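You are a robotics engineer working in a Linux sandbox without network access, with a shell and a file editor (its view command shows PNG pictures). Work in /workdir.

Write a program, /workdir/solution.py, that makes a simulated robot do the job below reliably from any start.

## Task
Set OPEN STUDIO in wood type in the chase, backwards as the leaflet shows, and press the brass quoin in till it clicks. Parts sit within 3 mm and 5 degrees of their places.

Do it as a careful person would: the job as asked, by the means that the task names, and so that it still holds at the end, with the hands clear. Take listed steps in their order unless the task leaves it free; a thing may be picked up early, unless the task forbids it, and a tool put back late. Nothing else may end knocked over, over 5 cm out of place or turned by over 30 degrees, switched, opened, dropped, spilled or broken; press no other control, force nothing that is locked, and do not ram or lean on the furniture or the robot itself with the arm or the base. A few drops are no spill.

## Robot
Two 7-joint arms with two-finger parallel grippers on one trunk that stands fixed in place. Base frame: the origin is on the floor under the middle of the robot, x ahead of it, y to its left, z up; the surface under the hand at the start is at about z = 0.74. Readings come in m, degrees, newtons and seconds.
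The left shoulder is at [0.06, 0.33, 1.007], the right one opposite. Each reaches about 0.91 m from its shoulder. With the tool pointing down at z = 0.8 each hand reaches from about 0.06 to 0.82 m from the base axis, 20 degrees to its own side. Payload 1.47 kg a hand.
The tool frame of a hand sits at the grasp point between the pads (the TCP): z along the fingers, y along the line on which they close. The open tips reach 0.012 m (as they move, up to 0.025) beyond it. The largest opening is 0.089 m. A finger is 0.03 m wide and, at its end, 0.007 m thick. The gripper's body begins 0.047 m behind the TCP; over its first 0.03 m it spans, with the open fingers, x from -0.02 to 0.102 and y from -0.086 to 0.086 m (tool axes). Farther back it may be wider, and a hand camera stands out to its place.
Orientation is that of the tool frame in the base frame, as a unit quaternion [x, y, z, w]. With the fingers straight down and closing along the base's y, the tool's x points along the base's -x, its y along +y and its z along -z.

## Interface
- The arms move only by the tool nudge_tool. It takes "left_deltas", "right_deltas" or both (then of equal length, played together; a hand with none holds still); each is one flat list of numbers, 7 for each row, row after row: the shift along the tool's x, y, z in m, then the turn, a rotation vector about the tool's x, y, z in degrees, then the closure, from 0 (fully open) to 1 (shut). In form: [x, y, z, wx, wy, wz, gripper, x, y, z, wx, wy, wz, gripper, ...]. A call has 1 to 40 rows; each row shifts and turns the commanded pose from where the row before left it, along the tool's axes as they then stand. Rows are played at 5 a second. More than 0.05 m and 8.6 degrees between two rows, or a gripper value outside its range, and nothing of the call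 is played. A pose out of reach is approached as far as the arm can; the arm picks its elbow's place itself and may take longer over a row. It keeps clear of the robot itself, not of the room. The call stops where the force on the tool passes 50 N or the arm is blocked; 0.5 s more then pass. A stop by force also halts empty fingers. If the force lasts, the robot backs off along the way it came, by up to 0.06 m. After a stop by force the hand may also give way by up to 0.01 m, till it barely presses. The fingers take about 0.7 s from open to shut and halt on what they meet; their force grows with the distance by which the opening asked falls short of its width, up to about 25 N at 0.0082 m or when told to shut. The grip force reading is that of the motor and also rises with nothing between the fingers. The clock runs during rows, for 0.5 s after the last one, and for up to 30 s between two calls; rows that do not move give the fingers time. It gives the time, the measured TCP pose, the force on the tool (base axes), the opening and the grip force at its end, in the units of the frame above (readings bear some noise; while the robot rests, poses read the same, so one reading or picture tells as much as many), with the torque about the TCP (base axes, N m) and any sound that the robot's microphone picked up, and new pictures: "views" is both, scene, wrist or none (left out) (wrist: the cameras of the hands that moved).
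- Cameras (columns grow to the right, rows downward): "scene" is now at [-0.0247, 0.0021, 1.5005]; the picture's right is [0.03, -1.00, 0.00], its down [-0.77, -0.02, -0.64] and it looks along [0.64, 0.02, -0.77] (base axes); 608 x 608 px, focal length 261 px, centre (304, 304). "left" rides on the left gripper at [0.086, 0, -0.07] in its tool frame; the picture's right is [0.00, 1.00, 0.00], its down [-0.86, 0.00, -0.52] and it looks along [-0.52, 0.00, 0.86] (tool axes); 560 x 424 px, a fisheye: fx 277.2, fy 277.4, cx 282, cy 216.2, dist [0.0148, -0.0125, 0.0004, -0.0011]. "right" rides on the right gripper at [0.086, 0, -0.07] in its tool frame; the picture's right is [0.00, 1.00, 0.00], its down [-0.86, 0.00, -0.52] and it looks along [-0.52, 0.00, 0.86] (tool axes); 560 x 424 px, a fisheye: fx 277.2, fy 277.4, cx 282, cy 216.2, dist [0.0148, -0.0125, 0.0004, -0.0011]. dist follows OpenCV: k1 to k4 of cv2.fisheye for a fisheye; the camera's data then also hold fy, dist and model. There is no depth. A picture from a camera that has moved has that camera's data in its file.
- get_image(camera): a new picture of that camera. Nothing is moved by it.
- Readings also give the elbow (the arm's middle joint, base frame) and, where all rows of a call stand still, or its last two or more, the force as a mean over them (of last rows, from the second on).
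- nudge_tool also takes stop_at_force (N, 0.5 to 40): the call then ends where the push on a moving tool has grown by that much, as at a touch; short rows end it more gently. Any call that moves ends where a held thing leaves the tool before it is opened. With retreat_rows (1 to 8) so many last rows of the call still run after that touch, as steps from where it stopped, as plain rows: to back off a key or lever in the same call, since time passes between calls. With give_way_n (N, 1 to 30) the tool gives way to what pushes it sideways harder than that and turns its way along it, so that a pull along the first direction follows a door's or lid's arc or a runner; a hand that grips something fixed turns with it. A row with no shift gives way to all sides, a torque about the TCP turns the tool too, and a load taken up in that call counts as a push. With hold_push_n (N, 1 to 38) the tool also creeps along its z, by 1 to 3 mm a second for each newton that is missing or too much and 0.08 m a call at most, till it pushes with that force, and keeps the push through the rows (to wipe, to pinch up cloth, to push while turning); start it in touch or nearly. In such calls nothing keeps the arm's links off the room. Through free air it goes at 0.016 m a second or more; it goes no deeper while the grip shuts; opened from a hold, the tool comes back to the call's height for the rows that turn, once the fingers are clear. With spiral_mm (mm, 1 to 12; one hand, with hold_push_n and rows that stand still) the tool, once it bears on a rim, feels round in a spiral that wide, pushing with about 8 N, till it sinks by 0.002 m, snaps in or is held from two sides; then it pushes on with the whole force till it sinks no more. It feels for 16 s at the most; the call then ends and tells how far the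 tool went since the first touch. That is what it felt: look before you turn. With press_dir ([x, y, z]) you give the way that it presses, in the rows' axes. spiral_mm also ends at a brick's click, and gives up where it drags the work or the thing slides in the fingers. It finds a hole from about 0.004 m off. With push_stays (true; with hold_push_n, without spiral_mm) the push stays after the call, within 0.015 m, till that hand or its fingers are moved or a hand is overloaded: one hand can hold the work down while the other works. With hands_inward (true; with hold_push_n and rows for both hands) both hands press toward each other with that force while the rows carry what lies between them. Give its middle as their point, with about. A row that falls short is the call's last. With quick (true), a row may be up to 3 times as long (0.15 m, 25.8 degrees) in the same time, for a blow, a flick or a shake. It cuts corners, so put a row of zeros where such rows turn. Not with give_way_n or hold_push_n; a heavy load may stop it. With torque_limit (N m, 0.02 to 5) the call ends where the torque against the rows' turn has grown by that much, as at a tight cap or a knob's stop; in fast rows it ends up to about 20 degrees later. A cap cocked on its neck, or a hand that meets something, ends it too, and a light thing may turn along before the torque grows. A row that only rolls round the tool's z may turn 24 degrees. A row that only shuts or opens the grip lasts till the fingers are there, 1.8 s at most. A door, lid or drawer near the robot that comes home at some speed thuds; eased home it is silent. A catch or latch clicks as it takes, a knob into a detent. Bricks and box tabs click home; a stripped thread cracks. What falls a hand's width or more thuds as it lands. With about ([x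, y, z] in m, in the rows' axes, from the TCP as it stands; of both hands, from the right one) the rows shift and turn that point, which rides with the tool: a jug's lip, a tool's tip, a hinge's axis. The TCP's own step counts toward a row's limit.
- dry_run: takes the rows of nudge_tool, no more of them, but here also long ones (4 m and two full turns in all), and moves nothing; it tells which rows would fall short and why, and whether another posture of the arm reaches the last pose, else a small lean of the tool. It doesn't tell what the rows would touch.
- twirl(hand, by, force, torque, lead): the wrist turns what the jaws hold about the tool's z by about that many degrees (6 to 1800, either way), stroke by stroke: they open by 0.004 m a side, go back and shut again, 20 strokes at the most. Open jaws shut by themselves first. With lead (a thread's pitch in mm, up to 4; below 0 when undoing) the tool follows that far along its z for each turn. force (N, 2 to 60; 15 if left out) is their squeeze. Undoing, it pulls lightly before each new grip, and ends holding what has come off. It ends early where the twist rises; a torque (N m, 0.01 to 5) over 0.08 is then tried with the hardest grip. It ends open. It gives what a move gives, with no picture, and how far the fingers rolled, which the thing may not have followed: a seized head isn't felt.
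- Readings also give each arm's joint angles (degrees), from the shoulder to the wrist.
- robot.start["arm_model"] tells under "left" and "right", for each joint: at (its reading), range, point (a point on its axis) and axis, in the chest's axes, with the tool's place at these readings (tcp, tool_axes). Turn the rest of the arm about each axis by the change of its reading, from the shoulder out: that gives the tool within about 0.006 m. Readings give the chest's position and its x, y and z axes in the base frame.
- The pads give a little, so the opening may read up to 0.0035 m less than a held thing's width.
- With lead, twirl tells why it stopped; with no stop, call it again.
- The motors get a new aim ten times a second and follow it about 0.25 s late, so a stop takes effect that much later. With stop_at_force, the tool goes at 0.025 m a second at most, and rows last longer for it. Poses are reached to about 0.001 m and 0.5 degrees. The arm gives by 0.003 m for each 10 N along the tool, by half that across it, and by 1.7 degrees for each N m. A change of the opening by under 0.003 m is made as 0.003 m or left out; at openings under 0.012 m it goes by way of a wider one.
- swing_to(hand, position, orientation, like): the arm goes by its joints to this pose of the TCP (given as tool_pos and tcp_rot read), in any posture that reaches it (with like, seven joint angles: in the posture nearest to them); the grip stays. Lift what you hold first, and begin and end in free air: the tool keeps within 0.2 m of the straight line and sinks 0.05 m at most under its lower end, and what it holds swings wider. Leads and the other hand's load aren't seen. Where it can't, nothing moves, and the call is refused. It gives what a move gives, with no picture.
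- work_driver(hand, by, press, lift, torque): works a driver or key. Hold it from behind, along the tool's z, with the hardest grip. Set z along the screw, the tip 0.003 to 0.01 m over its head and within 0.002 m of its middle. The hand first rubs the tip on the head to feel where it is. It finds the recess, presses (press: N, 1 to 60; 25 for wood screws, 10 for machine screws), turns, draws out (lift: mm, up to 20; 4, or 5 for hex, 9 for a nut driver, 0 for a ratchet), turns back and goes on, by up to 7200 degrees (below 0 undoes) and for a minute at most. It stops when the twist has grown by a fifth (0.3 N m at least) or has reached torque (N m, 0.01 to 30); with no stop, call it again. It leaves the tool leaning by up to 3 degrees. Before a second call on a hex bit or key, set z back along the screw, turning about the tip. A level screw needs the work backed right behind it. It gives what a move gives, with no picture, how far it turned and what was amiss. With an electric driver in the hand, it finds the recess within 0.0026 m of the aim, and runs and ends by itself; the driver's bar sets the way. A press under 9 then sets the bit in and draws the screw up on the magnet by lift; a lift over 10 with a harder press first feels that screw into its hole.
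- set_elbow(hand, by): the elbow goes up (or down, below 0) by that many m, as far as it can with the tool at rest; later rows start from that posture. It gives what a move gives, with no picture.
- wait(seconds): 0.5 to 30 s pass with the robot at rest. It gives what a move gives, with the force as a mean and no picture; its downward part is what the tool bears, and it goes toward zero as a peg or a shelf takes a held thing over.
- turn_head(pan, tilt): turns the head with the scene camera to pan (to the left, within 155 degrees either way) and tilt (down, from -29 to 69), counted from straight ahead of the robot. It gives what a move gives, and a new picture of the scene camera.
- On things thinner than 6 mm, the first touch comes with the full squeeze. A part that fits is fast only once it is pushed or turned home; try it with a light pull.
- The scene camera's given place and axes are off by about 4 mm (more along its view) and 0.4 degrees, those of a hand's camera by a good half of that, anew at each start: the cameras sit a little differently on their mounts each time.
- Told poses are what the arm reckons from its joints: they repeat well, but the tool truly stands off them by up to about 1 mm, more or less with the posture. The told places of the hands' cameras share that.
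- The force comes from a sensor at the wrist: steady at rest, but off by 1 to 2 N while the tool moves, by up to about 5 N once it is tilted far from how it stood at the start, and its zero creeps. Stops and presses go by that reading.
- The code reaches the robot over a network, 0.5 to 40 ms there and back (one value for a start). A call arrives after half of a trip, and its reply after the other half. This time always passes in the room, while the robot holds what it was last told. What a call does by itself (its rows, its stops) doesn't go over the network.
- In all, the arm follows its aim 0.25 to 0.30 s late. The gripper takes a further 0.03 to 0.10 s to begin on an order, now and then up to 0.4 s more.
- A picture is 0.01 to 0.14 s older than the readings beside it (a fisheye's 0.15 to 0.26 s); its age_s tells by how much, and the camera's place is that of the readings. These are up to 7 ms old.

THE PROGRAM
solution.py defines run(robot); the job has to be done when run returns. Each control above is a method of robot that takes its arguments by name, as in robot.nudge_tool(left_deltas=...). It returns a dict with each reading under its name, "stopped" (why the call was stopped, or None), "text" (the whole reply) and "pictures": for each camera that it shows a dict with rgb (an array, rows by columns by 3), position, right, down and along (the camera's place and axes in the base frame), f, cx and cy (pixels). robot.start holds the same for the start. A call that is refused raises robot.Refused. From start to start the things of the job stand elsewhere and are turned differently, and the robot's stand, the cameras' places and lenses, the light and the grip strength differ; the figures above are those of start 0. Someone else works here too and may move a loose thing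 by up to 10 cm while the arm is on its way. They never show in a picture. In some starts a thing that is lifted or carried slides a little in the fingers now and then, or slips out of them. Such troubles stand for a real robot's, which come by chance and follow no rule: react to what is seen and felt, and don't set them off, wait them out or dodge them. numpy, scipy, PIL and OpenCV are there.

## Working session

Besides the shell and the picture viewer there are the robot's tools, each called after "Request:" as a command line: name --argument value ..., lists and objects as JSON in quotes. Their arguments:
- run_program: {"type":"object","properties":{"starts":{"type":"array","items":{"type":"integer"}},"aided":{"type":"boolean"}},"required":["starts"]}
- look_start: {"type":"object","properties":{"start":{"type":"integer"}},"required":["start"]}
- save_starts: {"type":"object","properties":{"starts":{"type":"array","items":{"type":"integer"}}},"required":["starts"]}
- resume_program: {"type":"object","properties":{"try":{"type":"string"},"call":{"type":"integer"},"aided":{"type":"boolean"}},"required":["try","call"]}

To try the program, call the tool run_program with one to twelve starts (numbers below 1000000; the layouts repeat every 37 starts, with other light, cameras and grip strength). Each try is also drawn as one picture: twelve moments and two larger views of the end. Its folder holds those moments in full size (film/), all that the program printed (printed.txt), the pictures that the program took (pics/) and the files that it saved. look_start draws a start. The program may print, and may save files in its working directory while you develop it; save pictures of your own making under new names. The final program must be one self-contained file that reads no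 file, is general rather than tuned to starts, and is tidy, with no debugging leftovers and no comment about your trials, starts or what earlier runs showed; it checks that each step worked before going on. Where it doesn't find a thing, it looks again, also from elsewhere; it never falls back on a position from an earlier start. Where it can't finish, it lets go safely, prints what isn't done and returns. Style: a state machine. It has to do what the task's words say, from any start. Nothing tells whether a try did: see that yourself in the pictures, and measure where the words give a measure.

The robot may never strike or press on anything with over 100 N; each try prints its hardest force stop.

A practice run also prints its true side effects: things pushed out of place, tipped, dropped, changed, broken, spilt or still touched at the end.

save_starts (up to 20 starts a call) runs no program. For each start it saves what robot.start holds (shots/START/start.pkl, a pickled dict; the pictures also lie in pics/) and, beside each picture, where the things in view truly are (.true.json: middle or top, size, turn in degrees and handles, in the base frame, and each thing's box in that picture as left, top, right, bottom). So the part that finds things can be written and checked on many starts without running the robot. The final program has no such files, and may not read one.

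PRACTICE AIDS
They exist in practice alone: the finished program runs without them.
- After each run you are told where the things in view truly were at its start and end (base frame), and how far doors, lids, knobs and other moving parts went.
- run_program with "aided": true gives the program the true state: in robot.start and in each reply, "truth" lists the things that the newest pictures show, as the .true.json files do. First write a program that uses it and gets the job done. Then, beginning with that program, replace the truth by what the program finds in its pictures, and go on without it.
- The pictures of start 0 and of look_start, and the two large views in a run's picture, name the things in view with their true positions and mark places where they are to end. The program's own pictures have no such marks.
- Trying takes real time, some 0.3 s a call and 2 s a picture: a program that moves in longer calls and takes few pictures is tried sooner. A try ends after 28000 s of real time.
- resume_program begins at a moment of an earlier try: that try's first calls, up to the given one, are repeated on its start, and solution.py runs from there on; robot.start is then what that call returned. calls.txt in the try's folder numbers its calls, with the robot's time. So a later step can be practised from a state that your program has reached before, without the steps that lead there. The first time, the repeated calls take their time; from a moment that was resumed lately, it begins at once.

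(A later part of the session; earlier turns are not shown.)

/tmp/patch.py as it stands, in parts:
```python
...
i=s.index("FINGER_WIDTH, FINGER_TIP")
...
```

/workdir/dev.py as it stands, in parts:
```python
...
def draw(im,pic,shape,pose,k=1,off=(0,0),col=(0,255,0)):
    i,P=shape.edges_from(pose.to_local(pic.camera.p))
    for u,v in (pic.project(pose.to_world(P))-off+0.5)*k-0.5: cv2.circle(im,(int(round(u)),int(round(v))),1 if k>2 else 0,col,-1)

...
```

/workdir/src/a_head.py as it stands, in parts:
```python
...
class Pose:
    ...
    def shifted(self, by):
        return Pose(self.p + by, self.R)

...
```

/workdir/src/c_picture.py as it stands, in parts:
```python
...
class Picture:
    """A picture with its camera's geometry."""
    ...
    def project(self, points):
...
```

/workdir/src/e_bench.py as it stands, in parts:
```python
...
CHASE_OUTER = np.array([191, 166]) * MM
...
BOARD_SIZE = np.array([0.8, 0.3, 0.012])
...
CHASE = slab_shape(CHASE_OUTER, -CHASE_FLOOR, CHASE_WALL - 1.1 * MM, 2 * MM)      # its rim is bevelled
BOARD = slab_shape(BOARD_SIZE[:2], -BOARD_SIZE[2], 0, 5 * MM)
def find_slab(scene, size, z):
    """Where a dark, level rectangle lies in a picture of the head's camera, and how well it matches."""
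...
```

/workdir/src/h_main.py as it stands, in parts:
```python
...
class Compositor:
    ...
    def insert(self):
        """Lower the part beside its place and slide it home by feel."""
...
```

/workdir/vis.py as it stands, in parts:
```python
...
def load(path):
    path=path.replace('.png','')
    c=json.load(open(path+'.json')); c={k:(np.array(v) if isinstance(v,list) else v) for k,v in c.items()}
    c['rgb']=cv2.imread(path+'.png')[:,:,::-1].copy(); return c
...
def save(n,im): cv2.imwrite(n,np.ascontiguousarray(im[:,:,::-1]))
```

```bash
cd /workdir && cat src/h_main.py src/z_dbg.py; cat dev.py; cat vis.py
```

```text
# ------------------------------------------------------- the state machine

BACK_OFF = 3 * MM
TOUCH = 2.5         # N; the chase slides at about twice that


class Compositor:
    """Each state is a method that does one step and returns the next state."""

    def __init__(self, robot):
        self.robot = robot
        self.arms = [Arm(robot, 'left'), Arm(robot, 'right')]
        self.slots = forme()
        self.bench = self.planner = None
        self.busy = None            # the arm that is over the bench
        self.plan = None
        self.held = None            # the held part's pose in the tool's frame
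        self.surveys = 0
        self.tries = collections.Counter()
        self.trouble = None

    def run(self):
        state = self.find_chase
        while state:
            dbg(state.__name__)
            state = state()

    @property
    def slot(self):
        return next((slot for slot in self.slots if slot.part is None), None)

    def too_often(self, what, limit):
        """Count a try at something for the present slot."""
        self.tries[self.slot, what] += 1
        return self.tries[self.slot, what] > limit

    def stop(self, trouble):
        self.trouble = trouble
        return self.withdraw

    # ---- moving about

    def hand_of(self, arm, opening=None):
        """The boxes of a hand, with what it holds."""
        middles, halves = hand_boxes(min(arm.gap, opening or arm.gap), max(arm.gap, opening or arm.gap))
        if self.held is None:
            return middles, halves
        return np.vstack([middles, self.held.p]), np.vstack([halves, np.abs(self.held.R) @ self.plan.part.shape.half])

    def way(self, arm, start, end):
        floor = self.bench.chase.p[2] + (0.038 if self.held else 0.05)
        return arm.route(start, end, self.hand_of(arm), floor, self.bench.leaflet_box())

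    def travel(self, arm, end, opening=None, look=False):
        """Take a hand to a pose above the bench, with the other one out of the way."""
        if self.busy not in (None, arm):
            self.park()
        self.busy = arm
        return arm.follow(self.way(arm, arm.pose, end), opening, look)

    def park(self):
        self.busy.follow(self.way(self.busy, self.busy.pose, self.busy.rest), FULL_GAP)
        self.busy = None

    def photo(self, arm, gap=None):
        picture = arm.picture(gap)
        self.bench.read_colours(picture)
        return picture

    def back_out(self, arm, look=False):
        """Draw the fingers out along their length."""
        arm.follow([arm.pose @ Pose((0, 0, -d)) for d in (0.003, 0.012, 0.03, 0.058)], look=look)

    def view_of(self, arm, spot, distance=0.25, side_on=0):
        """A pose from which a hand's camera looks down at a spot."""
        bearing = arm.bearing(spot)
        yaw = 0 if -arm.side * bearing > 25 else bearing + 25 * arm.side
        yaw += arm.side * side_on
        for tip in range(0, 50, 5):
            tipped = turn(turn(UP, bearing) @ (0, -1, 0), tip)
            R = tipped @ tool_axes(yaw)
            pose = Pose(spot - distance * tipped @ tool_axes(yaw, 18)[:, 2] - R @ arm.mount.p, R)
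            if (arm.stretch(pose.p, R)[0] < 0.62
                    and clearance(*stacked([pose]), self.hand_of(arm), [self.bench.leaflet_box()])[0] > 0.03):
                break
        return pose

    # ---- states: finding things

    def find_chase(self):
        for arm in self.arms:
            arm.swing_to_rest()
        for pan, tilt in ((0, 52), (20, 45), (-20, 45), (0, 65)):
            scene = Picture(self.robot.turn_head(pan=pan, tilt=tilt)['pictures']['scene'])
            match, chase = find_slab(scene, CHASE_OUTER, 0.762)
            if match > 0.6:
                board = find_slab(scene, BOARD_SIZE[:2], 0.752)[1]
                self.bench = Bench(chase.shifted(-0.006 * UP), board)
                self.planner = Planner(self.bench, self.arms)
                return self.survey
        return self.stop('the chase was not found')

    def survey(self):
        """Both hands photograph the bench, each time from other places."""
        bench, again = self.bench, self.surveys % 3
        self.surveys += 1
        depths = ((-0.125, 0.035), (-0.2, 0.09), (-0.26, -0.06))[again]
        widths = ((0.40, 0.24, 0.08), (0.48, 0.32, 0.16, 0), (0.44, 0.26, 0.08))[again]
        spots = [(x, depths[0]) for x in widths] + [(x, depths[1]) for x in widths[::-1]]
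        pictures = []
        for arm in sorted(self.arms, key=lambda arm: arm is not self.busy):
            shots = []
            for x, y in spots:
                spot = bench.board.to_world((-arm.side * x, y, 0))
                self.travel(arm, self.view_of(arm, spot, side_on=(0, 130, 65)[again]), FULL_GAP, look=True)
                shots.append((arm.reply['pictures'][arm.name], arm.pose))
            if self.surveys == 1:
                mount, support = find_mount(shots, arm.mount)
                arm.mount = mount if support > 0.4 else arm.mount
                dbg('mount', mount.p * 1000, support)
            pictures += [HandPicture(data, pose, FULL_GAP, arm.mount) for data, pose in shots]
        if not bench.measure_fixed_things(pictures):
            return self.survey if self.surveys < 3 else self.stop('the chase or its board could not be measured')
        bench.loose = []
        bench.discover(pictures)
        dbg('chase', bench.chase.p, 'found', ' '.join(part.kind for part in bench.loose))
        return self.choose

    def choose(self):
        """Plan the next pick."""
        slot, loose = self.slot, self.bench.loose
        if slot is None:
            return self.press
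        if self.too_often('plan', 14):
            return self.stop(f'the {slot.kind} could not be set')
        parts = [part for part in loose if part.kind == slot.kind]
        if not parts and slot.kind in LETTER_WIDTHS:
            parts = [part for part in loose if part.kind in LETTER_WIDTHS and part.pose.tilt > 50]
        if not parts:
            return self.stop(f'the {slot.kind} was not found') if self.too_often('survey', 3) else self.survey
        plans = sorted(self.planner.plans(parts, slot), key=lambda plan: plan.cost + 0.3 * (plan.arm is not self.busy))
        self.plan = next((plan for plan in plans[:12] if self.in_reach(plan)), None)
        if self.plan is None:
            return self.stop(f'no way to take the {slot.kind}') if self.too_often('survey', 3) else self.survey
        dbg('plan', slot.kind, self.plan.arm.name, self.plan.cost, self.plan.part.pose.p, 'tool', tool_angles(self.plan.pick.R),
            'tip', self.plan.grip.to_world((0, 0, tip_reach(self.plan.width))) * 1000, 'rest' if self.plan.rest else '', show=True)
        return self.approach

    def in_reach(self, plan):
        arm = plan.arm
        down = (plan.rest or plan.target) @ plan.grip
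        lifted, above = plan.pick.shifted(0.04 * UP), down.shifted(0.03 * UP)
        ok = arm.can_follow(self.way(arm, arm.pose, plan.hover) + [plan.pick] + self.way(arm, lifted, above) + [down])
        if not ok:
            dbg('not in reach', arm.name, tool_angles(plan.pick.R), tool_angles(down.R), show=True)
        return ok

    # ---- states: taking a part

    def approach(self):
        """Hover over the part and look at it again; it may have been moved."""
        plan, bench = self.plan, self.bench
        if not self.travel(plan.arm, plan.hover, plan.opening, look=True):
            return self.choose
        picture = self.photo(plan.arm)
        before = plan.part
        part = bench.look_closer(before, picture)
        bench.forget_missing([picture])
        bench.discover([picture])
        if part is None or part.kind != before.kind:
            dbg('not there', part and part.kind, show=True)
            return self.choose
        if part.kind in SAME_BOTH_WAYS and part.pose.R[:, 1] @ before.pose.R[:, 1] < 0:
            part.pose = part.pose @ Pose((0, 0, 0), turn(UP, 180))
        plan.part = part
        moved = before.pose.inverse() @ part.pose
        dbg('seen', moved.p * 1000, moved.yaw, part.pose.tilt, part.colour, part.edges)
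        room = clearance(*stacked([plan.pick]), hand_boxes(plan.width, plan.opening),
                         self.planner.obstacles(part.pose.p, but=part))[0]
        if np.linalg.norm(moved.p) > 0.008 or np.trace(moved.R) < 2.97 or room < 0.5 * MM:
            return self.choose
        return self.grip

    def grip(self):
        plan, arm = self.plan, self.plan.arm
        above = plan.pick @ Pose((0, 0, -0.025))
        if not arm.follow(line(arm.pose, above, 0.005) + line(above, plan.pick, 0.004) + [plan.pick], stop_at_force=5):
            dbg('met something', plan.pick.to_local(arm.pose.p) * 1000, show=True)
            self.back_out(arm)
            return self.choose
        dbg('at pick', plan.pick.to_local(arm.pose.p) * 1000)
        arm.set_fingers(0)
        dbg('gap', (arm.gap - plan.width) * 1000, arm.reply[arm.name + '_contact_force'])
        if not self.holding(arm):
            arm.set_fingers(max(plan.opening, arm.gap + 0.006))
            self.back_out(arm)
            return self.choose
        self.held = arm.pose.inverse() @ plan.part.pose
        self.held.p[1] = 0
        self.bench.loose.remove(plan.part)
        if not arm.follow([arm.pose.shifted(d * UP) for d in (0.003, 0.012, 0.025, 0.04)]) or not self.holding(arm):
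            return self.recover
        return self.lay_down if plan.rest else self.carry

    def holding(self, arm):
        return -5 * MM < arm.gap - self.plan.width < 4 * MM

    def recover(self):
        """The part has left the fingers: look where it went."""
        arm, bench = self.plan.arm, self.bench
        dbg('lost', arm.reply['stopped'], arm.gap, show=True)
        self.held = None
        spot = np.append(arm.pose.to_world((0, 0, 0.03))[:2], bench.board.p[2])
        arm.follow([arm.pose.shifted(0.02 * UP), arm.pose.shifted(0.05 * UP)], FULL_GAP)
        pictures = []
        for side_on in (0, 70):
            self.travel(arm, self.view_of(arm, spot, 0.22, side_on), FULL_GAP, look=True)
            pictures.append(self.photo(arm))
        bench.follow_chase(pictures[-1])
        bench.forget_missing(pictures)
        bench.discover(pictures)
        return self.choose

    # ---- states: putting a part down

    def lay_down(self):
        """Lay the part on a free spot, to take it anew from there."""
        plan, arm, bench = self.plan, self.plan.arm, self.bench
        down = plan.rest @ self.held.inverse()
        if not self.travel(arm, down.shifted(0.04 * UP)) or not self.holding(arm):
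            return self.recover
        near = down.shifted(0.012 * UP)
        arm.follow(line(arm.pose, near, 0.005) + line(near, down.shifted(-1.5 * MM * UP), 0.0015), stop_at_force=3)
        dbg('laid', (arm.pose.p - down.p) * 1000)
        arm.set_fingers(plan.width + 0.014)
        self.held = None
        self.back_out(arm, look=True)
        picture = self.photo(arm)
        expected = Part(plan.part.kind, bench.laid_flat(plan.part.shape, plan.rest, plan.rest.p + UP))
        bench.loose.append(expected)
        bench.look_closer(expected, picture)
        bench.discover([picture])
        return self.choose

    def entry(self, target):
        """Where the part is lowered: off its slot by enough to pass the parts that are set."""
        bench, slot = self.bench, self.slot
        shape = (np.zeros((1, 3)), SHAPES[slot.kind].half[None])
        ways = np.array(slot.early + slot.late)
        offsets = sorted(itertools.product(BACK_OFF + np.arange(7) * MM, repeat=len(ways)), key=sum)
        places = target.p - np.array(offsets) @ ways @ bench.chase.R.T
        room = clearance(places, np.array([target.R] * len(places)), shape, [part.box for part in bench.in_forme])
        return Pose(places[np.argmax(room > BACK_OFF - 0.8 * MM)], target.R)

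    def carry(self):
        """Bring the part over its slot, and see there how it sits in the hand and where the chase is."""
        plan, arm, bench, slot = self.plan, self.plan.arm, self.bench, self.slot
        for attempt in range(4):
            target = min(self.planner.targets(slot), key=lambda pose: -np.sum(pose.R * plan.target.R))
            above = self.entry(target).shifted(0.029 * UP) @ self.held.inverse()
            off = arm.pose.inverse() @ above
            if attempt and np.linalg.norm(off.p) < 3 * MM and np.trace(off.R) > 2.997:
                plan.target = target
                return self.insert
            done = arm.follow(line(arm.pose, above, 0.01), look=True) if attempt else self.travel(arm, above, look=True)
            if not done or not self.holding(arm):
                return self.recover
            picture = self.photo(arm, plan.width)
            part = find_in_hand(slot.kind, arm.pose @ self.held, picture)
            change = self.held.inverse() @ arm.pose.inverse() @ part.pose
            chase = bench.chase
            if part.edges > 0.4:
                self.held = arm.pose.inverse() @ part.pose
            seen = bench.follow_chase(picture, [part.box])
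            dbg('in hand', change.p * 1000, Rotation.from_matrix(change.R).as_rotvec(degrees=True), part.colour, part.edges,
                'chase', seen, chase.to_local(bench.chase.p)[:2] * 1000, bench.chase.yaw)
        return self.insert

    def insert(self):
        """Lower the part beside its place and slide it home by feel."""
        plan, arm, bench, slot = self.plan, self.plan.arm, self.bench, self.slot
        grip, target = self.held.inverse(), plan.target
        drop = self.planner.drops(slot, target, grip.p[None], grip.R[None], slot.longest_drop + 2.5 * MM)[0]
        dbg('drop', drop * 1000)
        if not np.isfinite(drop):
            return self.set_aside
        first = self.entry(target).shifted(max(drop, OVER_WALL if slot.early else 0) * UP) @ grip
        level = Pose((*first.p[:2], arm.pose.p[2] - 1 * MM), first.R)
        home = target.shifted(drop * UP) @ grip
        ok = self.lower(arm, [level] + line(level, first, 0.0025))
        if ok and slot.early:
            self.slide(arm, home, slot.early)
            ok = self.lower(arm, line(arm.pose, Pose((*arm.pose.p[:2], home.p[2]), home.R), 0.0015))
        if not self.holding(arm):
            return self.recover
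        if not ok:
            arm.follow([arm.pose.shifted(0.004 * UP), level])
            return self.set_aside if self.too_often('insert', 2) else self.carry
        self.slide(arm, home, slot.late)
        arm.set_fingers(plan.width + Planner.RELEASE)
        self.released = arm.pose @ self.held
        self.held = None
        return self.check

    def lower(self, arm, poses):
        """Go down with care. Tells whether the hand got (nearly) all the way."""
        free = arm.follow(poses + poses[-1:], stop_at_force=4)
        short = arm.pose.p[2] - poses[-1].p[2]
        dbg('lower', free, self.bench.chase.R.T @ (arm.pose.p - poses[-1].p) * 1000)
        if not free and short < 2.5 * MM:
            arm.follow([arm.pose.shifted(0.8 * MM * UP)])
        return short < 2.5 * MM

    def slide(self, arm, home, ways):
        for way in ways:
            way = self.bench.chase.R @ way
            met = arm.feel(way * (max((home.p - arm.pose.p) @ way, 0) + 1.2 * MM), 0.6 * MM, TOUCH)
            dbg('slide', met, self.bench.chase.R.T @ (arm.pose.p - home.p) * 1000, arm.reply[arm.name + '_contact_force'])

    def set_aside(self):
        """The part can't be set as it's held: lay it down, to take it anew."""
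        plan = self.plan
        spots, costs = self.planner.free_spots(plan.part, self.slot)
        plan.rest = self.planner.rests(plan.arm, plan.part, self.held.inverse(), 0, spots, costs)[1] or plan.part.pose
        return self.lay_down

    def check(self):
        """Look whether the part sits in its place."""
        arm, bench, slot = self.plan.arm, self.bench, self.slot
        self.back_out(arm, look=True)
        picture = self.photo(arm)
        expected = Pose((*self.released.p[:2], self.plan.target.p[2]), self.plan.target.R)
        bench.follow_chase(picture, [(expected, SHAPES[slot.kind].half)])
        part = bench.settle(slot.kind, expected, [picture], bench.boxes_near(expected.p))
        local = bench.chase.inverse() @ part.pose
        dbg('SET', slot.kind, (local.p - slot.place) * 1000, (local.yaw + 90) % 180 - 90, local.tilt, part.colour, part.edges,
            'chase', bench.chase.p[:2] * 1000, bench.chase.yaw, show=True)
        slot.part = part
        bench.in_forme.append(part)
        return self.choose

    # ---- states: locking up

    def press(self):
        """Press the quoin down with the shut fingers till it clicks."""
        arm, quoin = self.plan.arm, self.slots[-1].part
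        top = quoin.pose.p + quoin.shape.half[2] * UP
        touch = Pose(top, tool_axes(tool_angles(arm.pose.R)[0])) @ Pose((0, 0, -tip_reach(0)))
        arm.follow(line(arm.pose, touch.shifted(0.012 * UP), 0.02), 0)
        arm.set_fingers(0)
        for force in (3, 8, 8, 8, 8):
            met = arm.feel(-0.02 * UP, 1 * MM, force)
            dbg('press', met, (arm.pose.p - touch.p) * 1000, arm.reply['text'], show=True)
        for force in (10, 20, 30):
            arm.follow([arm.pose] * 10, hold_push_n=force)
            dbg('push', (arm.pose.p - touch.p) * 1000, arm.reply['text'], show=True)
        self.back_out(arm, look=True)
        return self.withdraw

    def withdraw(self):
        if self.busy:
            self.park()
        if self.trouble:
            print('Not done:', self.trouble)


def run(robot):
    Compositor(robot).run()


def dbg(*args, show=False):
    text = ' '.join(f'{a:.2f}' if isinstance(a, float) else np.array2string(np.asarray(a, float), precision=3 if np.abs(a).max() < 1.2 else 1, suppress_small=True, floatmode='fixed') if isinstance(a, (np.ndarray, list)) else str(a) for a in args)
    with open('log.txt', 'a') as f:
        f.write(('* ' if show else '  ') + text + '\n')
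import os; os.environ["OMP_NUM_THREADS"]=os.environ["OPENBLAS_NUM_THREADS"]="1"
import glob, json, numpy as np, cv2
for f in sorted(glob.glob('/workdir/src/[a-g]_*.py')): exec(compile(open(f).read(),f,'exec'))
import vis
STARTS=[1,5,14,8,9,11,12,15,17,3]
def survey(s,run='007'):
    d=f'/workdir/runs/{run}_start{s}/'; log=json.load(open(d+'log.json'))[1:]
    fs=sorted(glob.glob(d+'pics/0*_[lr]*.png'))[2:]
    out=[(l['cam'],vis.load(f),Pose(l['p'],Rotation.from_quat(l['q']).as_matrix())) for l,f in zip(log,fs)]
    T={}
    for l in log:
        for t in l['truth']: T[(t['name'],tuple(t['centre']))]=t
    return out,list(T.values())
def draw(im,pic,shape,pose,k=1,off=(0,0),col=(0,255,0)):
    i,P=shape.edges_from(pose.to_local(pic.camera.p))
    for u,v in (pic.project(pose.to_world(P))-off+0.5)*k-0.5: cv2.circle(im,(int(round(u)),int(round(v))),1 if k>2 else 0,col,-1)

_a=np.radians(31.15); NOM=Pose([0.0856,0,-0.069],np.array([[0,1,0],[-np.cos(_a),0,-np.sin(_a)],[-np.sin(_a),0,np.cos(_a)]]).T)
CH={1:(.54,.08),5:(.69,-.07),14:(.54,-.12),8:(.54,-.02),9:(.54,-.12),11:(.59,-.17),12:(.54,-.17),15:(.54,-.12),17:(.59,-.07),3:(.54,-.07)}
np.set_printoptions(precision=2,suppress=True,linewidth=170)

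def pictures(s):
    D,T=survey(s); M={a:find_mount([(d,t) for c,d,t in D if c==a],NOM) for a in('left','right')}
    return [HandPicture(d,t,FULL_GAP,M[c][0]) for c,d,t in D],T,M
def kind(t):
    n=t['name']
    return n[7].upper() if n.startswith('letter') else 'quoin' if 'quoin' in n else 'spacer' if 'spacer' in n else 'stick' if 'stick' in n else None
def true_pose(t):
    z=t['foot_top_z'][0]; z=0.740 if z<0.746 else 0.752
    return Pose([*t['centre'][:2],z+t['size'][2]/2 if not t['tilt'] else t['centre'][2]],turn(UP,t['yaw']))
import functools
pictures=functools.lru_cache(3)(pictures)
def bench_of(s):
    P,T,M=pictures(s); sc=Picture(vis.load(sorted(glob.glob(f'/workdir/runs/007_start{s}/pics/*_scene.png'))[-1]))
    (m1,c),(m2,b)=find_slab(sc,CHASE_OUTER,0.762),find_slab(sc,BOARD_SIZE[:2],0.752)
    B=Bench(c.shifted((0,0,-0.006)),b); ok=B.measure_fixed_things(P)
    return B,P,T,(m1,m2,ok,c.p-B.chase.p,b.p-B.board.p)
import numpy as np, cv2, json
def load(path):
    path=path.replace('.png','')
    c=json.load(open(path+'.json')); c={k:(np.array(v) if isinstance(v,list) else v) for k,v in c.items()}
    c['rgb']=cv2.imread(path+'.png')[:,:,::-1].copy(); return c
def project(c,P):
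    d=np.asarray(P,float)-c['position']
    x,y,z=d@c['right'],d@c['down'],d@c['along']
    if 'dist' in c:
        r=np.hypot(x,y)+1e-12; t=np.arctan2(r,z); k=c['dist']; t2=t*t
        td=t*(1+t2*(k[0]+t2*(k[1]+t2*(k[2]+t2*k[3]))))
        return np.stack([c['cx']+c['f']*td*x/r,c['cy']+c['fy']*td*y/r],-1)
    return np.stack([c['cx']+c['f']*x/z,c['cy']+c['f']*y/z],-1)
def warp(c,o,eu,ev,w,h,res,interp=cv2.INTER_CUBIC):
    u,v=np.meshgrid((np.arange(w)-w/2+.5)*res,(np.arange(h)-h/2+.5)*res)
    P=np.array(o)+u[...,None]*np.array(eu)+v[...,None]*np.array(ev)
    q=project(c,P).astype(np.float32)
    return cv2.remap(c['rgb'],q[...,0],q[...,1],interp)
def save(n,im): cv2.imwrite(n,np.ascontiguousarray(im[:,:,::-1]))
```

```bash
cd /workdir && ls runs; grep -i -n 'click\|sound' runs/008_start[17]/log.txt | cut -c1-300; tail -c 3000 runs/008_start7/log.txt
```

```text
002_start1
003_start0
004_start0
005_start0
006_start1
006_start14
006_start5
007_start1
007_start11
007_start12
007_start14
007_start15
007_start17
007_start3
007_start5
007_start8
007_start9
008_start0
008_start1
008_start10
008_start7
right hand): the force on the tool changed by as much as was asked; the commanded pose now lies on the row's line, as far along as the tool got
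* push [0.869 0.012 1.150] time: 616.3
left_tool_pos: [0.3594, 0.4487, 1.0505]
left_tcp_rot: [-0.656, 0.755, 0.002, -0.002]
left_contact_force: [0.1, -0.8, -0.2]
left_mean force: [0.08, -0.72, -0.17]
left_ft_torque: [0.12, 0.01, 0.02]
left_finger_gap: 0.0889
left_gripper_force: 0.1
left_joint angles: [-13.6, -30.8, -6.1, 131.4, -3.3, 79.5, -116.2]
left_elbow: [-0.0428, 0.3112, 1.2852]
right_tool_pos: [0.4842, -0.121, 0.8032]
right_tcp_rot: [0.71, 0.705, 0.0, -0.001]
right_contact_force: [-2.8, -1.1, 9.8]
right_mean force: [-2.79, -1.36, 9.25]
right_ft_torque: [0.0, 0.07, 0.02]
right_finger_gap: 0.0
right_gripper_force: 22.6
right_joint angles: [14.7, 15.7, 11.5, 127.3, -5.0, 37.5, -59.9]
right_elbow: [0.1819, -0.2869, 1.275]
right joints allow a turn about the tool's z of: [280.0, -150.0]
chest position: [-0.0003, -0.0, 1.0068]
chest axes: [[1.0, 0.0, 0.0002], [0.0, 1.0, 0.0], [-0.0002, 0.0, 1.0]]
head pan, tilt: [0.0, 51.9]
* push [0.869 0.112 0.150] time: 618.9
left_tool_pos: [0.3592, 0.4487, 1.0506]
left_tcp_rot: [-0.656, 0.755, 0.001, -0.001]
left_contact_force: [0.1, -0.7, -0.3]
left_mean force: [0.07, -0.72, -0.19]
left_ft_torque: [0.1, 0.0, 0.01]
left_finger_gap: 0.0889
left_gripper_force: 0.1
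left_joint angles: [-13.6, -30.8, -6.1, 131.4, -3.3, 79.5, -116.2]
left_elbow: [-0.0428, 0.3112, 1.2852]
right_tool_pos: [0.4842, -0.1209, 0.8022]
right_tcp_rot: [0.71, 0.705, -0.002, -0.001]
right_contact_force: [-7.7, -4.9, 20.7]
right_mean force: [-7.09, -4.31, 19.29]
right_ft_torque: [-0.06, 0.22, 0.01]
right_finger_gap: 0.0
right_gripper_force: 22.0
right_joint angles: [14.8, 15.9, 11.5, 127.1, -5.1, 37.6, -59.7]
right_elbow: [0.1831, -0.2872, 1.2751]
right joints allow a turn about the tool's z of: [280.0, -150.0]
chest position: [-0.0006, -0.0, 1.0068]
chest axes: [[1.0, 0.0, 0.0005], [0.0, 1.0, 0.0], [-0.0005, 0.0, 1.0]]
head pan, tilt: [0.0, 51.9]
heard: snap
* push [0.969 0.212 0.150] time: 621.4
left_tool_pos: [0.3589, 0.4487, 1.0506]
left_tcp_rot: [-0.656, 0.755, 0.001, -0.001]
left_contact_force: [0.2, -0.7, -0.3]
left_mean force: [0.08, -0.71, -0.19]
left_ft_torque: [0.12, 0.02, 0.01]
left_finger_gap: 0.0889
left_gripper_force: 0.1
left_joint angles: [-13.6, -30.8, -6.1, 131.4, -3.3, 79.5, -116.2]
left_elbow: [-0.0428, 0.3112, 1.2852]
right_tool_pos: [0.4843, -0.1208, 0.8022]
right_tcp_rot: [0.71, 0.705, -0.001, 0.0]
right_contact_force: [-10.9, -5.3, 28.7]
right_mean force: [-11.53, -6.61, 29.3]
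right_ft_torque: [-0.09, 0.35, -0.03]
right_finger_gap: 0.0
right_gripper_force: 21.8
right_joint angles: [14.7, 16.0, 11.5, 127.1, -5.1, 37.5, -59.6]
right_elbow: [0.1829, -0.287, 1.274]
right joints allow a turn about the tool's z of: [280.0, -150.0]
chest position: [-0.0006, -0.0002, 1.0069]
chest axes: [[1.0, 0.0, 0.0007], [0.0, 1.0, 0.0], [-0.0007, 0.0, 1.0]]
head pan, tilt: [0.0, 51.9]
  withdraw
```

```bash
cd /workdir && for s in 1 7; do grep -n 'heard\|^\* p[ur]' runs/008_start$s/log.txt | cut -c1-120; grep -n 'contact_force' runs/008_start$s/log.txt | grep -v '\[0\.[0-9], -0' | cut -c1-100; done; grep -n '^\* SET\|^\* plan\|slide\|lower\|drop' runs/008_start7/log.txt | cut -c1-170; cat runs/008_start7/printed.txt; ls runs/008_start7 runs/008_start7/film
```

```text
310:* press True [ 0.428 -0.058  0.845] time: 611.7
332:* press True [0.428 0.042 0.845] time: 613.4
354:* press True [0.528 0.242 0.845] time: 615.0
376:* press True [0.528 0.242 0.845] time: 616.8
398:* press True [0.628 0.342 0.845] time: 618.4
420:* push [0.628 0.542 0.645] time: 621.0
443:* push [ 0.828  0.542 -0.455] time: 623.6
466:heard: snap
467:* push [ 0.928  0.842 -0.455] time: 626.1
313:left_contact_force: [-0.3, -0.1, 0.1]
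321:right_contact_force: [-0.1, 0.0, 0.2]
335:left_contact_force: [-0.2, -0.2, 0.1]
343:right_contact_force: [-0.4, 0.1, 0.4]
357:left_contact_force: [-0.3, 0.1, 0.1]
401:left_contact_force: [0.1, 0.0, 0.1]
423:left_contact_force: [0.0, 0.0, -0.1]
432:right_contact_force: [-2.7, -2.8, 10.0]
446:left_contact_force: [0.0, 0.1, 0.3]
455:right_contact_force: [-5.8, -7.2, 19.0]
470:left_contact_force: [-0.2, 0.0, 0.2]
479:right_contact_force: [-9.5, -12.0, 29.8]
308:* press True [0.2 0.1 1.4] time: 607.2
330:* press True [0.4 0.1 1.4] time: 608.8
352:* press True [0.5 0.2 1.4] time: 610.4
374:* press True [0.5 0.3 1.4] time: 612.1
396:* press True [0.5 0.3 1.4] time: 613.8
418:* push [0.869 0.012 1.150] time: 616.3
441:* push [0.869 0.112 0.150] time: 618.9
464:heard: snap
465:* push [0.969 0.212 0.150] time: 621.4
341:right_contact_force: [-0.3, -0.6, 1.0]
363:right_contact_force: [-0.2, -0.5, 0.9]
407:right_contact_force: [-0.4, -0.5, 1.0]
430:right_contact_force: [-2.8, -1.1, 9.8]
453:right_contact_force: [-7.7, -4.9, 20.7]
477:right_contact_force: [-10.9, -5.3, 28.7]
7:* plan spacer right -0.31 [0.412 0.126 0.748] tool [-155.7   -0.0   -0.0] tip [ 0.000  0.000 -1.000] 
17:  drop 5.63
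18:  lower True [0.019 0.247 0.280]
19:  slide False [ 0.3 -2.7  0.2] [ 0.3  2.1 -0.4]
20:  slide True [ 0.421 -0.055 -0.020] [ 0.2  2.7 -0.9]
22:* SET spacer [-0.475 -0.589 -0.000] 0.39 0.00 0.98 0.92 chase [ 539.9 -119.0] -90.07
24:* plan O right -0.69 [ 0.400 -0.460  0.751] tool [-168.9   -0.0   -0.0] tip [-2.0  0.0 -1.5] 
33:  drop 3.70
34:  lower True [-0.201 -1.009  0.496]
35:  slide True [-0.2 -4.1  0.4] [ 0.300  0.600 -0.400]
36:  slide True [-0.295 -0.113  0.196] [-0.700 -0.100 -0.600]
38:* SET O [-1.063 -0.055  0.003] 0.16 0.01 0.42 0.85 chase [ 540.0 -119.6] -90.06
40:* plan P right -0.50 [0.406 0.052 0.751] tool [-104.5    0.0   -0.0] tip [-4.0  0.0 -1.5] 
50:  drop inf
55:* plan P right -0.50 [0.365 0.060 0.751] tool [-100.4    0.0   -0.0] tip [-4.0  0.0 -1.5] 
64:  drop inf
69:* plan P right -0.50 [0.365 0.058 0.751] tool [-100.1   -0.0    0.0] tip [-4.0  0.0 -1.5] 
78:  drop 3.70
79:  lower True [ 0.131 -0.354 -0.551]
80:  slide True [-0.8 -3.8 -0.3] [ 0.300  1.000 -0.500]
81:  slide True [-0.762  0.340 -0.350] [-0.900 -0.200 -0.400]
83:* SET P [-0.636 -0.057  0.009] -0.11 0.01 0.24 0.83 chase [ 539.5 -120.7] -90.08
85:* plan E right -0.55 [ 0.461 -0.429  0.763] tool [-173.9   -0.0   -0.0] tip [-6.0  0.0 -1.5] 
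94:  drop 1.77
95:  lower True [ 0.354 -0.369 -0.051]
96:  slide False [-0.0 -3.7 -0.1] [0.2 1.4 0.3]
97:  slide False [ 0.161  0.125 -0.350] [-1.9  2.0  0.6]
99:* SET E [-0.858 -0.115  0.012] 0.25 0.01 0.47 0.84 chase [ 540.1 -119.9] -90.02
102:* plan N right 0.23 [0.434 0.250 0.751] tool [167.6   0.0  -0.0] tip [-4.0  0.0 -1.5] 
111:  drop 2.73
112:  lower True [0.079 0.240 0.227]
113:  slide False [ 0.6 -2.6  0.3] [-0.100  0.500 -0.100]
114:  slide False [ 0.680  0.239 -0.172] [-0.600  0.200  0.000]
116:* SET N [-0.638  0.053  0.012] -0.33 0.01 0.49 0.76 chase [ 540.0 -119.7] -89.96
118:* plan spacer right 0.14 [ 0.584 -0.489  0.760] tool [-111.7    0.0   -0.0] tip [-8.0  0.0 -2.5] 
127:  drop 7.57
128:  lower True [-0.129  0.270 -0.526]
129:  slide False [ 0.2 -2.8  4.1] [ 0.3  1.5 -0.5]
130:  lower True [ 0.100 -0.200  0.408]
131:  slide False [ 0.372 -0.032 -0.692] [-1.3  2.2 -0.2]
133:* SET spacer [-2.8 -5.8  0.0] 0.60 0.02 0.68 0.57 chase [ 539.8 -120.1] -89.99
135:* plan stick right 2.18 [ 0.681 -0.397  0.760] tool [170.0   0.0  -0.0] tip [0.0 0.0 3.5] 
144:  drop 13.42
145:  lower True [ 0.251 -0.567  0.344]
146:  slide True [ 0.359 -0.367 -0.253] [-0.700 -0.500 -0.500]
148:* SET stick [ 0.6 -1.7  0.0] -0.08 0.02 0.99 0.93 chase [ 540.1 -120.1] -90.01
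150:* plan S right 1.11 [0.555 0.066 0.763] tool [102.2   0.0   0.0] tip [0.0 0.0 3.0] 
159:  drop 7.57
160:  lower True [-0.083  0.555 -0.563]
161:  slide False [ 0.1 -3.2 -0.4] [ 0.100 -0.400 -0.600]
162:  slide False [ 0.716 -0.044 -0.362] [-2.1 -0.5 -0.8]
164:* SET S [-0.9 -1.7 -0.0] 0.76 0.02 0.47 0.87 chase [ 540.5 -119.3] -90.07
166:* plan T right 1.42 [ 0.400 -0.133  0.751] tool [-115.0    0.0   -0.0] tip [-4.0  0.0  3.0] 
173:* plan T right 1.42 [ 0.400 -0.134  0.751] tool [-115.3   -0.0   -0.0] tip [-4.0  0.0  3.0] 
177:* plan T right 1.60 [ 0.351 -0.212  0.751] tool [65.7 -0.0 -0.0] tip [-4.0  0.0  3.0] 
186:  drop 8.53
187:  lower True [-0.539 -0.307  0.066]
188:  slide False [ 0.6 -4.3  0.1] [ 0.3  2.0 -0.1]
189:  slide True [ 0.768 -0.316 -0.533] [-0.2  2.2 -0.3]
191:* SET T [-0.861 -0.706 -0.001] 0.12 0.02 0.61 0.91 chase [ 540.3 -119.6] -89.97
193:* plan U right 1.61 [ 0.673 -0.071  0.763] tool [99.8 -0.0 -0.0] tip [-4.0  0.0  3.0] 
202:  drop 7.57
203:  lower True [ 0.181 -0.178 -0.150]
204:  slide False [ 0.7 -4.5  0.2] [ 0.3  1.2 -0.3]
205:  slide True [ 0.576 -0.372 -0.349] [-0.400  0.700 -0.300]
207:* SET U [-1.131 -1.059 -0.002] 0.47 0.02 0.48 0.81 chase [ 540.4 -120.1] -90.10
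209:* plan D right 1.49 [ 0.672 -0.226  0.763] tool [-102.5    0.0    0.0] tip [-4.0  0.0  3.0] 
218:  drop 6.60
219:  lower True [-0.114  0.518 -0.759]
220:  slide False [ 0.4 -3.7 -0.6] [ 0.3  1.7 -0.2]
221:  slide False [ 0.588 -0.285 -0.557] [-1.3  1.9 -0.1]
223:* SET D [-1.2 -1.3 -0.0] -0.43 0.02 0.45 0.83 chase [ 540.6 -120.0] -90.05
225:* plan I right 1.92 [ 0.488 -0.486  0.763] tool [65.8 -0.0  0.0] tip [-12.0   0.0   3.0] 
234:  drop 4.67
235:  lower True [0.350 0.758 0.596]
236:  slide False [-0.1 -3.3  0.6] [ 0.5  1.3 -0.1]
237:  slide True [ 0.348 -0.139  0.498] [-0.500  0.800 -0.100]
239:* SET I [-0.234 -0.606 -0.010] 0.20 0.02 0.45 0.94 chase [ 540.6 -119.9] -89.95
245:* plan O right 1.98 [0.654 0.018 0.763] tool [-169.5    0.0   -0.0] tip [2.0 0.0 3.0] 
254:  drop 6.60
255:  lower True [-0.126 -0.166 -0.146]
256:  slide False [ 0.4 -4.3  4.8] [ 0.300  1.100 -0.400]
257:  lower True [-0.000 -0.100 -0.144]
258:  slide True [ 0.479 -0.471 -0.744] [-0.900  0.800 -0.300]
260:* SET O [-0.370 -0.384 -0.015] 0.13 0.02 0.57 0.84 chase [ 540.4 -120.0] -90.06
269:* plan stick left 2.18 [0.582 0.215 0.761] tool [134.1  -0.0   0.0] tip [0.0 0.0 3.5] 
278:  drop 13.42
279:  lower True [ 0.448  0.137 -0.096]
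280:  slide True [ 0.449 -0.463 -0.196] [-0.900 -0.800 -0.700]
282:* SET stick [ 5.4 -2.4 -0.0] -0.87 0.01 0.92 0.85 chase [ 540.9 -119.5] -89.95
291:* plan quoin right 0.96 [ 0.556 -0.413  0.762] tool [138.1   0.0  -0.0] tip [0.0 0.0 4.0] 
300:  drop 5.60
301:  lower True [ 0.273  0.224 -0.479]
302:  slide True [ 0.1 -1.0  5.5] [-0.3 -0.3 -1.6]
303:  lower True [ 0.399 -0.301  0.022]
305:* SET quoin [ 0.3 -1.9 -0.0] 0.78 0.02 0.64 0.46 chase [ 540.2 -120.7] -90.02
runs/008_start7:
calls.txt
film
film.png
log.txt
pics
printed.txt
solution.py

runs/008_start7/film:
00_0s.png
01_26s.png
02_69s.png
03_99s.png
04_127s.png
05_158s.png
06_199s.png
07_252s.png
08_319s.png
09_423s.png
10_527s.png
11_626s.png
```

View /workdir/runs/008_start7/film.png

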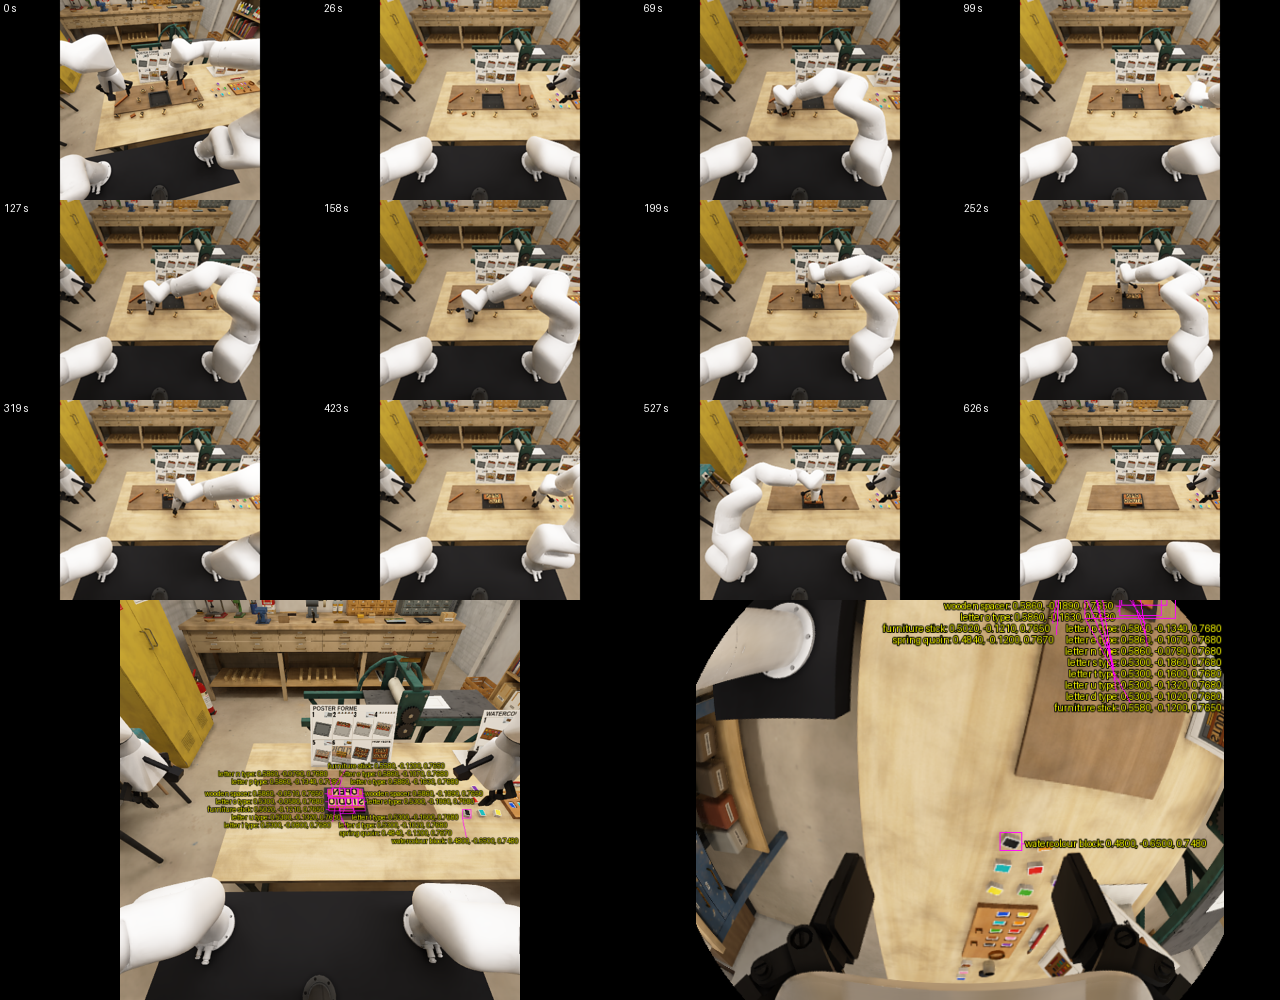

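```bash
cd /workdir && grep -n '' runs/008_start10/log.txt | sed -n '118,150p' | cut -c1-170; ls runs/008_start10/pics | grep png | tr '\n' ' '; echo; sed -n '150,175p' runs/008_start10/calls.txt | cut -c1-150; cat runs/008_start10/pics/$(ls runs/008_start10/pics | grep json | tail -1)
```

```text
118:  choose
119:* plan stick left 2.18 [0.616 0.233 0.761] tool [-150.1   -0.0   -0.0] tip [0.0 0.0 3.5] 
120:  approach
121:  seen [ 0.267 -0.351  0.001] -0.04 0.00 0.99 0.91
122:  grip
123:  at pick [ 0.815 -0.364  0.625]
124:  gap -0.10 [0.300 0.000 0.100]
125:  carry
126:  in hand [ 1.3  0.1 -1.4] [-0.072  0.072 -0.183] 0.84 0.93 chase True [-0.606  0.397] -90.05
127:  insert
128:  drop 11.84
129:  lower True [ 0.050  0.327 -0.387]
130:  slide True [-0.553 -0.273  0.212] [-0.400  0.000 -0.100]
131:  check
132:* SET stick [ 1.8 -0.5  6.2] -0.26 4.33 0.30 0.51 chase [539.9 -20.1] -90.02
133:  choose
134:* plan S left 5.47 [0.427 0.298 0.752] tool [-141.4    0.0   -0.0] tip [ 0.0 -8.0 -1.5] rest
135:  approach
136:  seen [0.117 0.496 0.000] -0.53 0.00 0.66 0.77
137:  grip
138:  at pick [-0.347  0.160 -0.092]
139:  gap 0.10 [0.400 0.100 0.100]
140:  lay_down
141:  laid [ 0.073  0.656 -0.600]
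142:  choose
143:* plan S left 5.05 [0.542 0.312 0.764] tool [-60.4  -0.0   0.0] tip [ 0.0  0.0 -1.5] rest
144:  approach
145:  seen [-0.010 -0.355 -0.000] 0.38 0.00 0.69 0.82
146:  grip
147:  at pick [ 0.717  0.331 -0.082]
148:  gap 0.00 [0.300 0.000 0.100]
149:  lay_down
150:  laid [ 0.291 -0.638 -0.700]
000_left.png 000_right.png 000_scene.png 003_scene.png 004_left.png 006_left.png 007_left.png 008_left.png 010_left.png 011_left.png 014_right.png 015_right.png 016_right.png 018_right.png 019_right.png 020_right.png 025_left.png 031_left.png 038_left.png 041_left.png 046_left.png 053_left.png 055_left.png 061_left.png 067_left.png 070_left.png 075_left.png 082_left.png 084_left.png 089_left.png 094_left.png 096_left.png 101_left.png 107_left.png 110_left.png 115_left.png 122_left.png 124_left.png 129_left.png 134_left.png 136_left.png 144_left.png 146_left.png 154_left.png 156_left.png 164_left.png 166_left.png 174_left.png 176_left.png 184_left.png 186_left.png 194_left.png 196_left.png 204_left.png 206_left.png 214_left.png 216_left.png 223_left.png 226_left.png 233_left.png 235_left.png 243_left.png 245_left.png 252_left.png 255_left.png 262_left.png 264_left.png 272_left.png 
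150 365.2 s nudge_tool
151 367.7 s dry_run
152 369.1 s nudge_tool
153 373.0 s nudge_tool
154 374.4 s nudge_tool
155 375.8 s nudge_tool
156 376.5 s nudge_tool
157 380.4 s nudge_tool
158 381.4 s nudge_tool
159 383.3 s nudge_tool
160 386.4 s dry_run
161 387.7 s nudge_tool
162 391.6 s nudge_tool
163 392.7 s nudge_tool
164 394.1 s nudge_tool
165 394.8 s nudge_tool
166 398.7 s nudge_tool
167 399.6 s nudge_tool
168 401.6 s nudge_tool
169 404.6 s dry_run
170 405.9 s nudge_tool
171 409.9 s nudge_tool
172 411.6 s nudge_tool
173 412.9 s nudge_tool
174 413.7 s nudge_tool
175 417.5 s nudge_tool
{"position": [0.4993, 0.3862, 0.9142], "right": [0.8665, 0.4991, 0.0016], "down": [0.427, -0.7428, 0.5157], "along": [0.2585, -0.4462, -0.8568], "f": 277.2, "cx": 282.0, "cy": 216.2, "fy": 277.4, "dist": [0.0148, -0.0125, 0.0004, -0.0011], "model": "fisheye", "age_s": 0.173}
```

```bash
cd /workdir && python3 -c "
import cv2,numpy as np
ims=[cv2.imread(f'runs/008_start10/pics/{n}_left.png') for n in ('129','134')]
cv2.imwrite('/tmp/a.png',np.vstack([cv2.resize(i[40:380,40:520],None,fx=2,fy=2,interpolation=cv2.INTER_CUBIC) for i in ims]))"
```

```text
(no output)
```

View /tmp/a.png

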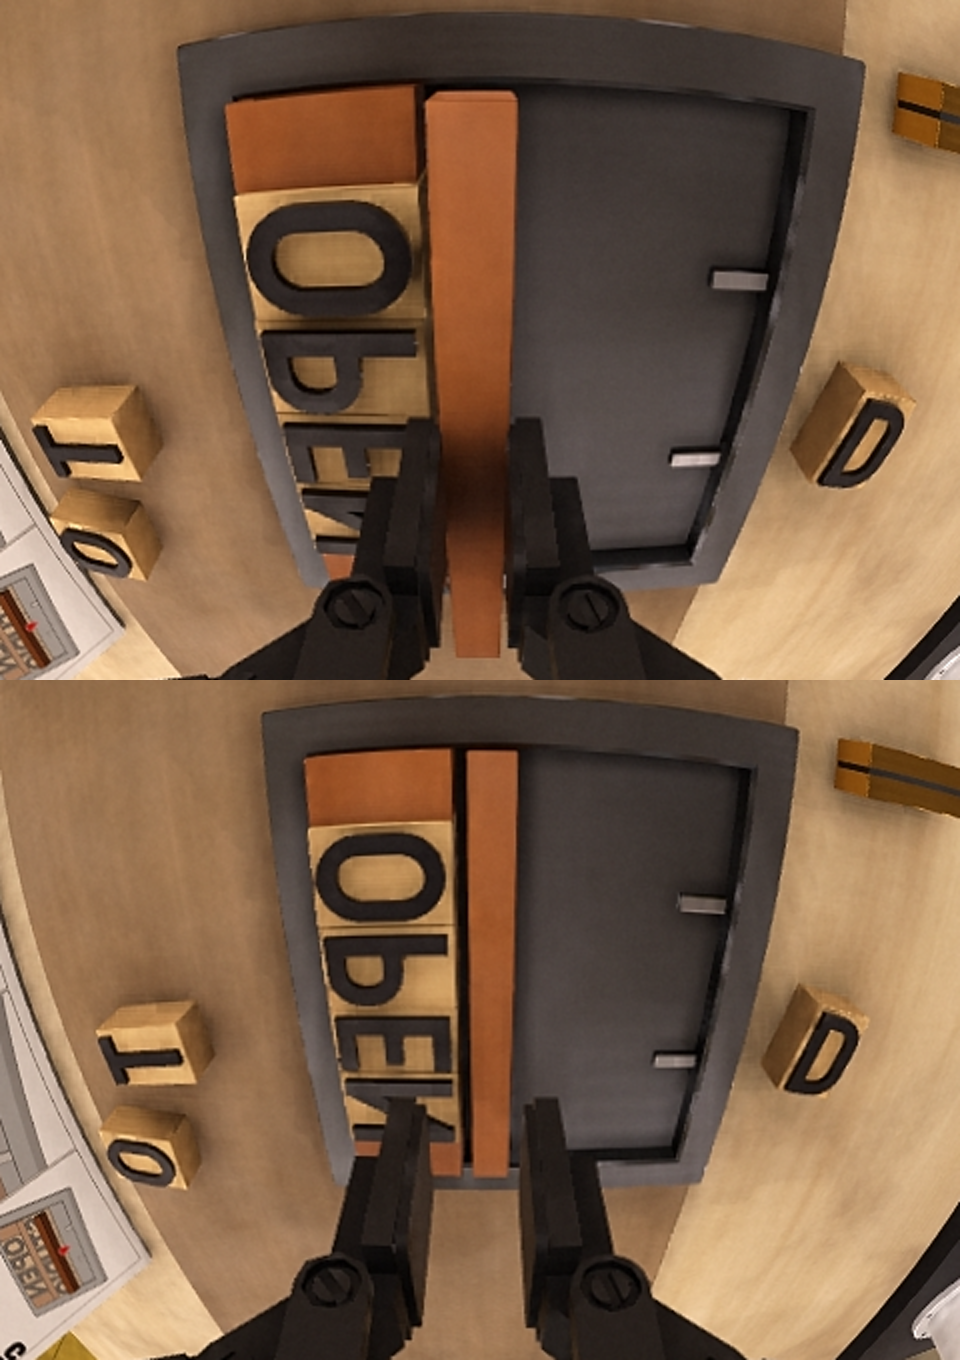

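```bash
cd /workdir && head -30 runs/008_start0/log.txt | cut -c1-160; ls runs/008_start0/pics | grep png | head -20 | tr '\n' ' '; cat > /tmp/c0.py <<'E'
import sys; sys.path.insert(0,'/workdir')
from dev import *
d='/workdir/runs/008_start0/pics/'
sc=Picture(vis.load(sorted(glob.glob(d+'*_scene.png'))[-1]))
(m1,c),(m2,b)=find_slab(sc,CHASE_OUTER,0.762),find_slab(sc,BOARD_SIZE[:2],0.752)
print(m1,c.p,c.yaw,m2,b.p,b.yaw)
im=cv2.resize(sc.rgb,None,fx=4,fy=4,interpolation=cv2.INTER_CUBIC)
draw(im,sc,CHASE,c.shifted((0,0,-.006)),4); draw(im,sc,BOARD,b,4,col=(255,0,0))
u,v=(sc.project(c.p)*4).astype(int)
vis.save('/tmp/a.png',im[v-300:v+250,u-600:u+600])
E
python3 /tmp/c0.py; python3 -c "
import json,glob
for f in glob.glob('/workdir/shots/0/pics/*scene*.true.json'):
    for t in json.load(open(f)): print({k:v for k,v in t.items() if k not in('box',)})
" | cut -c1-260 | head -8
```

```text
  find_chase
  survey
  mount [ 86.9   1.0 -71.9] 0.76
  mount [ 83.6   0.7 -69.8] 0.75
  chase [0.609 0.030 0.756] found O D O T I N U E S P spacer stick spacer stick quoin
  choose
* plan spacer left 6.01 [0.476 0.289 0.749] tool [157.4  -0.0  -0.0] tip [ 0.000  0.000 -1.000] rest
  approach
  seen [-0.090 -0.055 -0.000] -0.00 0.00 0.94 0.90
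  grip
  at pick [-0.196 -0.426 -0.072]
  gap 0.40 [ 0.200  0.100 -0.500]
  lay_down
  laid [-0.302  0.042 -0.797]
  choose
* not in reach right [-120.1   -0.0   -0.0] [89.9 -0.0 -0.0]
* not in reach right [59.9  0.0  0.0] [-90.1   0.0   0.0]
* not in reach right [-120.1   -0.0   -0.0] [-90.1   0.0   0.0]
* not in reach right [59.9  0.0  0.0] [89.9 -0.0 -0.0]
* plan spacer left 0.61 [ 0.415 -0.210  0.749] tool [-120.1   -0.0   -0.0] tip [-6.0  0.0 -1.0] 
  approach
  seen [-0.278  0.605 -0.000] 0.24 0.00 0.94 0.93
  grip
  at pick [ 0.872 -0.072  0.597]
  gap 0.00 [0.100 0.200 0.000]
  carry
  in hand [-0.236 -0.011 -0.521] [-0.1  1.5 -0.1] 0.98 0.88 chase True [-1.094 -0.987] -90.26
  insert
  drop 4.67
  lower False [0.1 0.5 5.2]
000_left.png 000_right.png 000_scene.png 003_scene.png 004_left.png 006_left.png 007_left.png 008_left.png 010_left.png 011_left.png 014_right.png 015_right.png 016_right.png 018_right.png 019_right.png 020_right.png 025_left.png 035_left.png 041_left.png 047_left.png 0.93215317 [0.6  0.03 0.76] -89.99999999990999 0.52888674 [0.66 0.03 0.75] -89.99999999990999Traceback (most recent call last):
  File "<string>", line 4, in <module>
    for t in json.load(open(f)): print({k:v for k,v in t.items() if k not in('box',)})
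                                                       ^^^^^^^
AttributeError: 'str' object has no attribute 'items'
```

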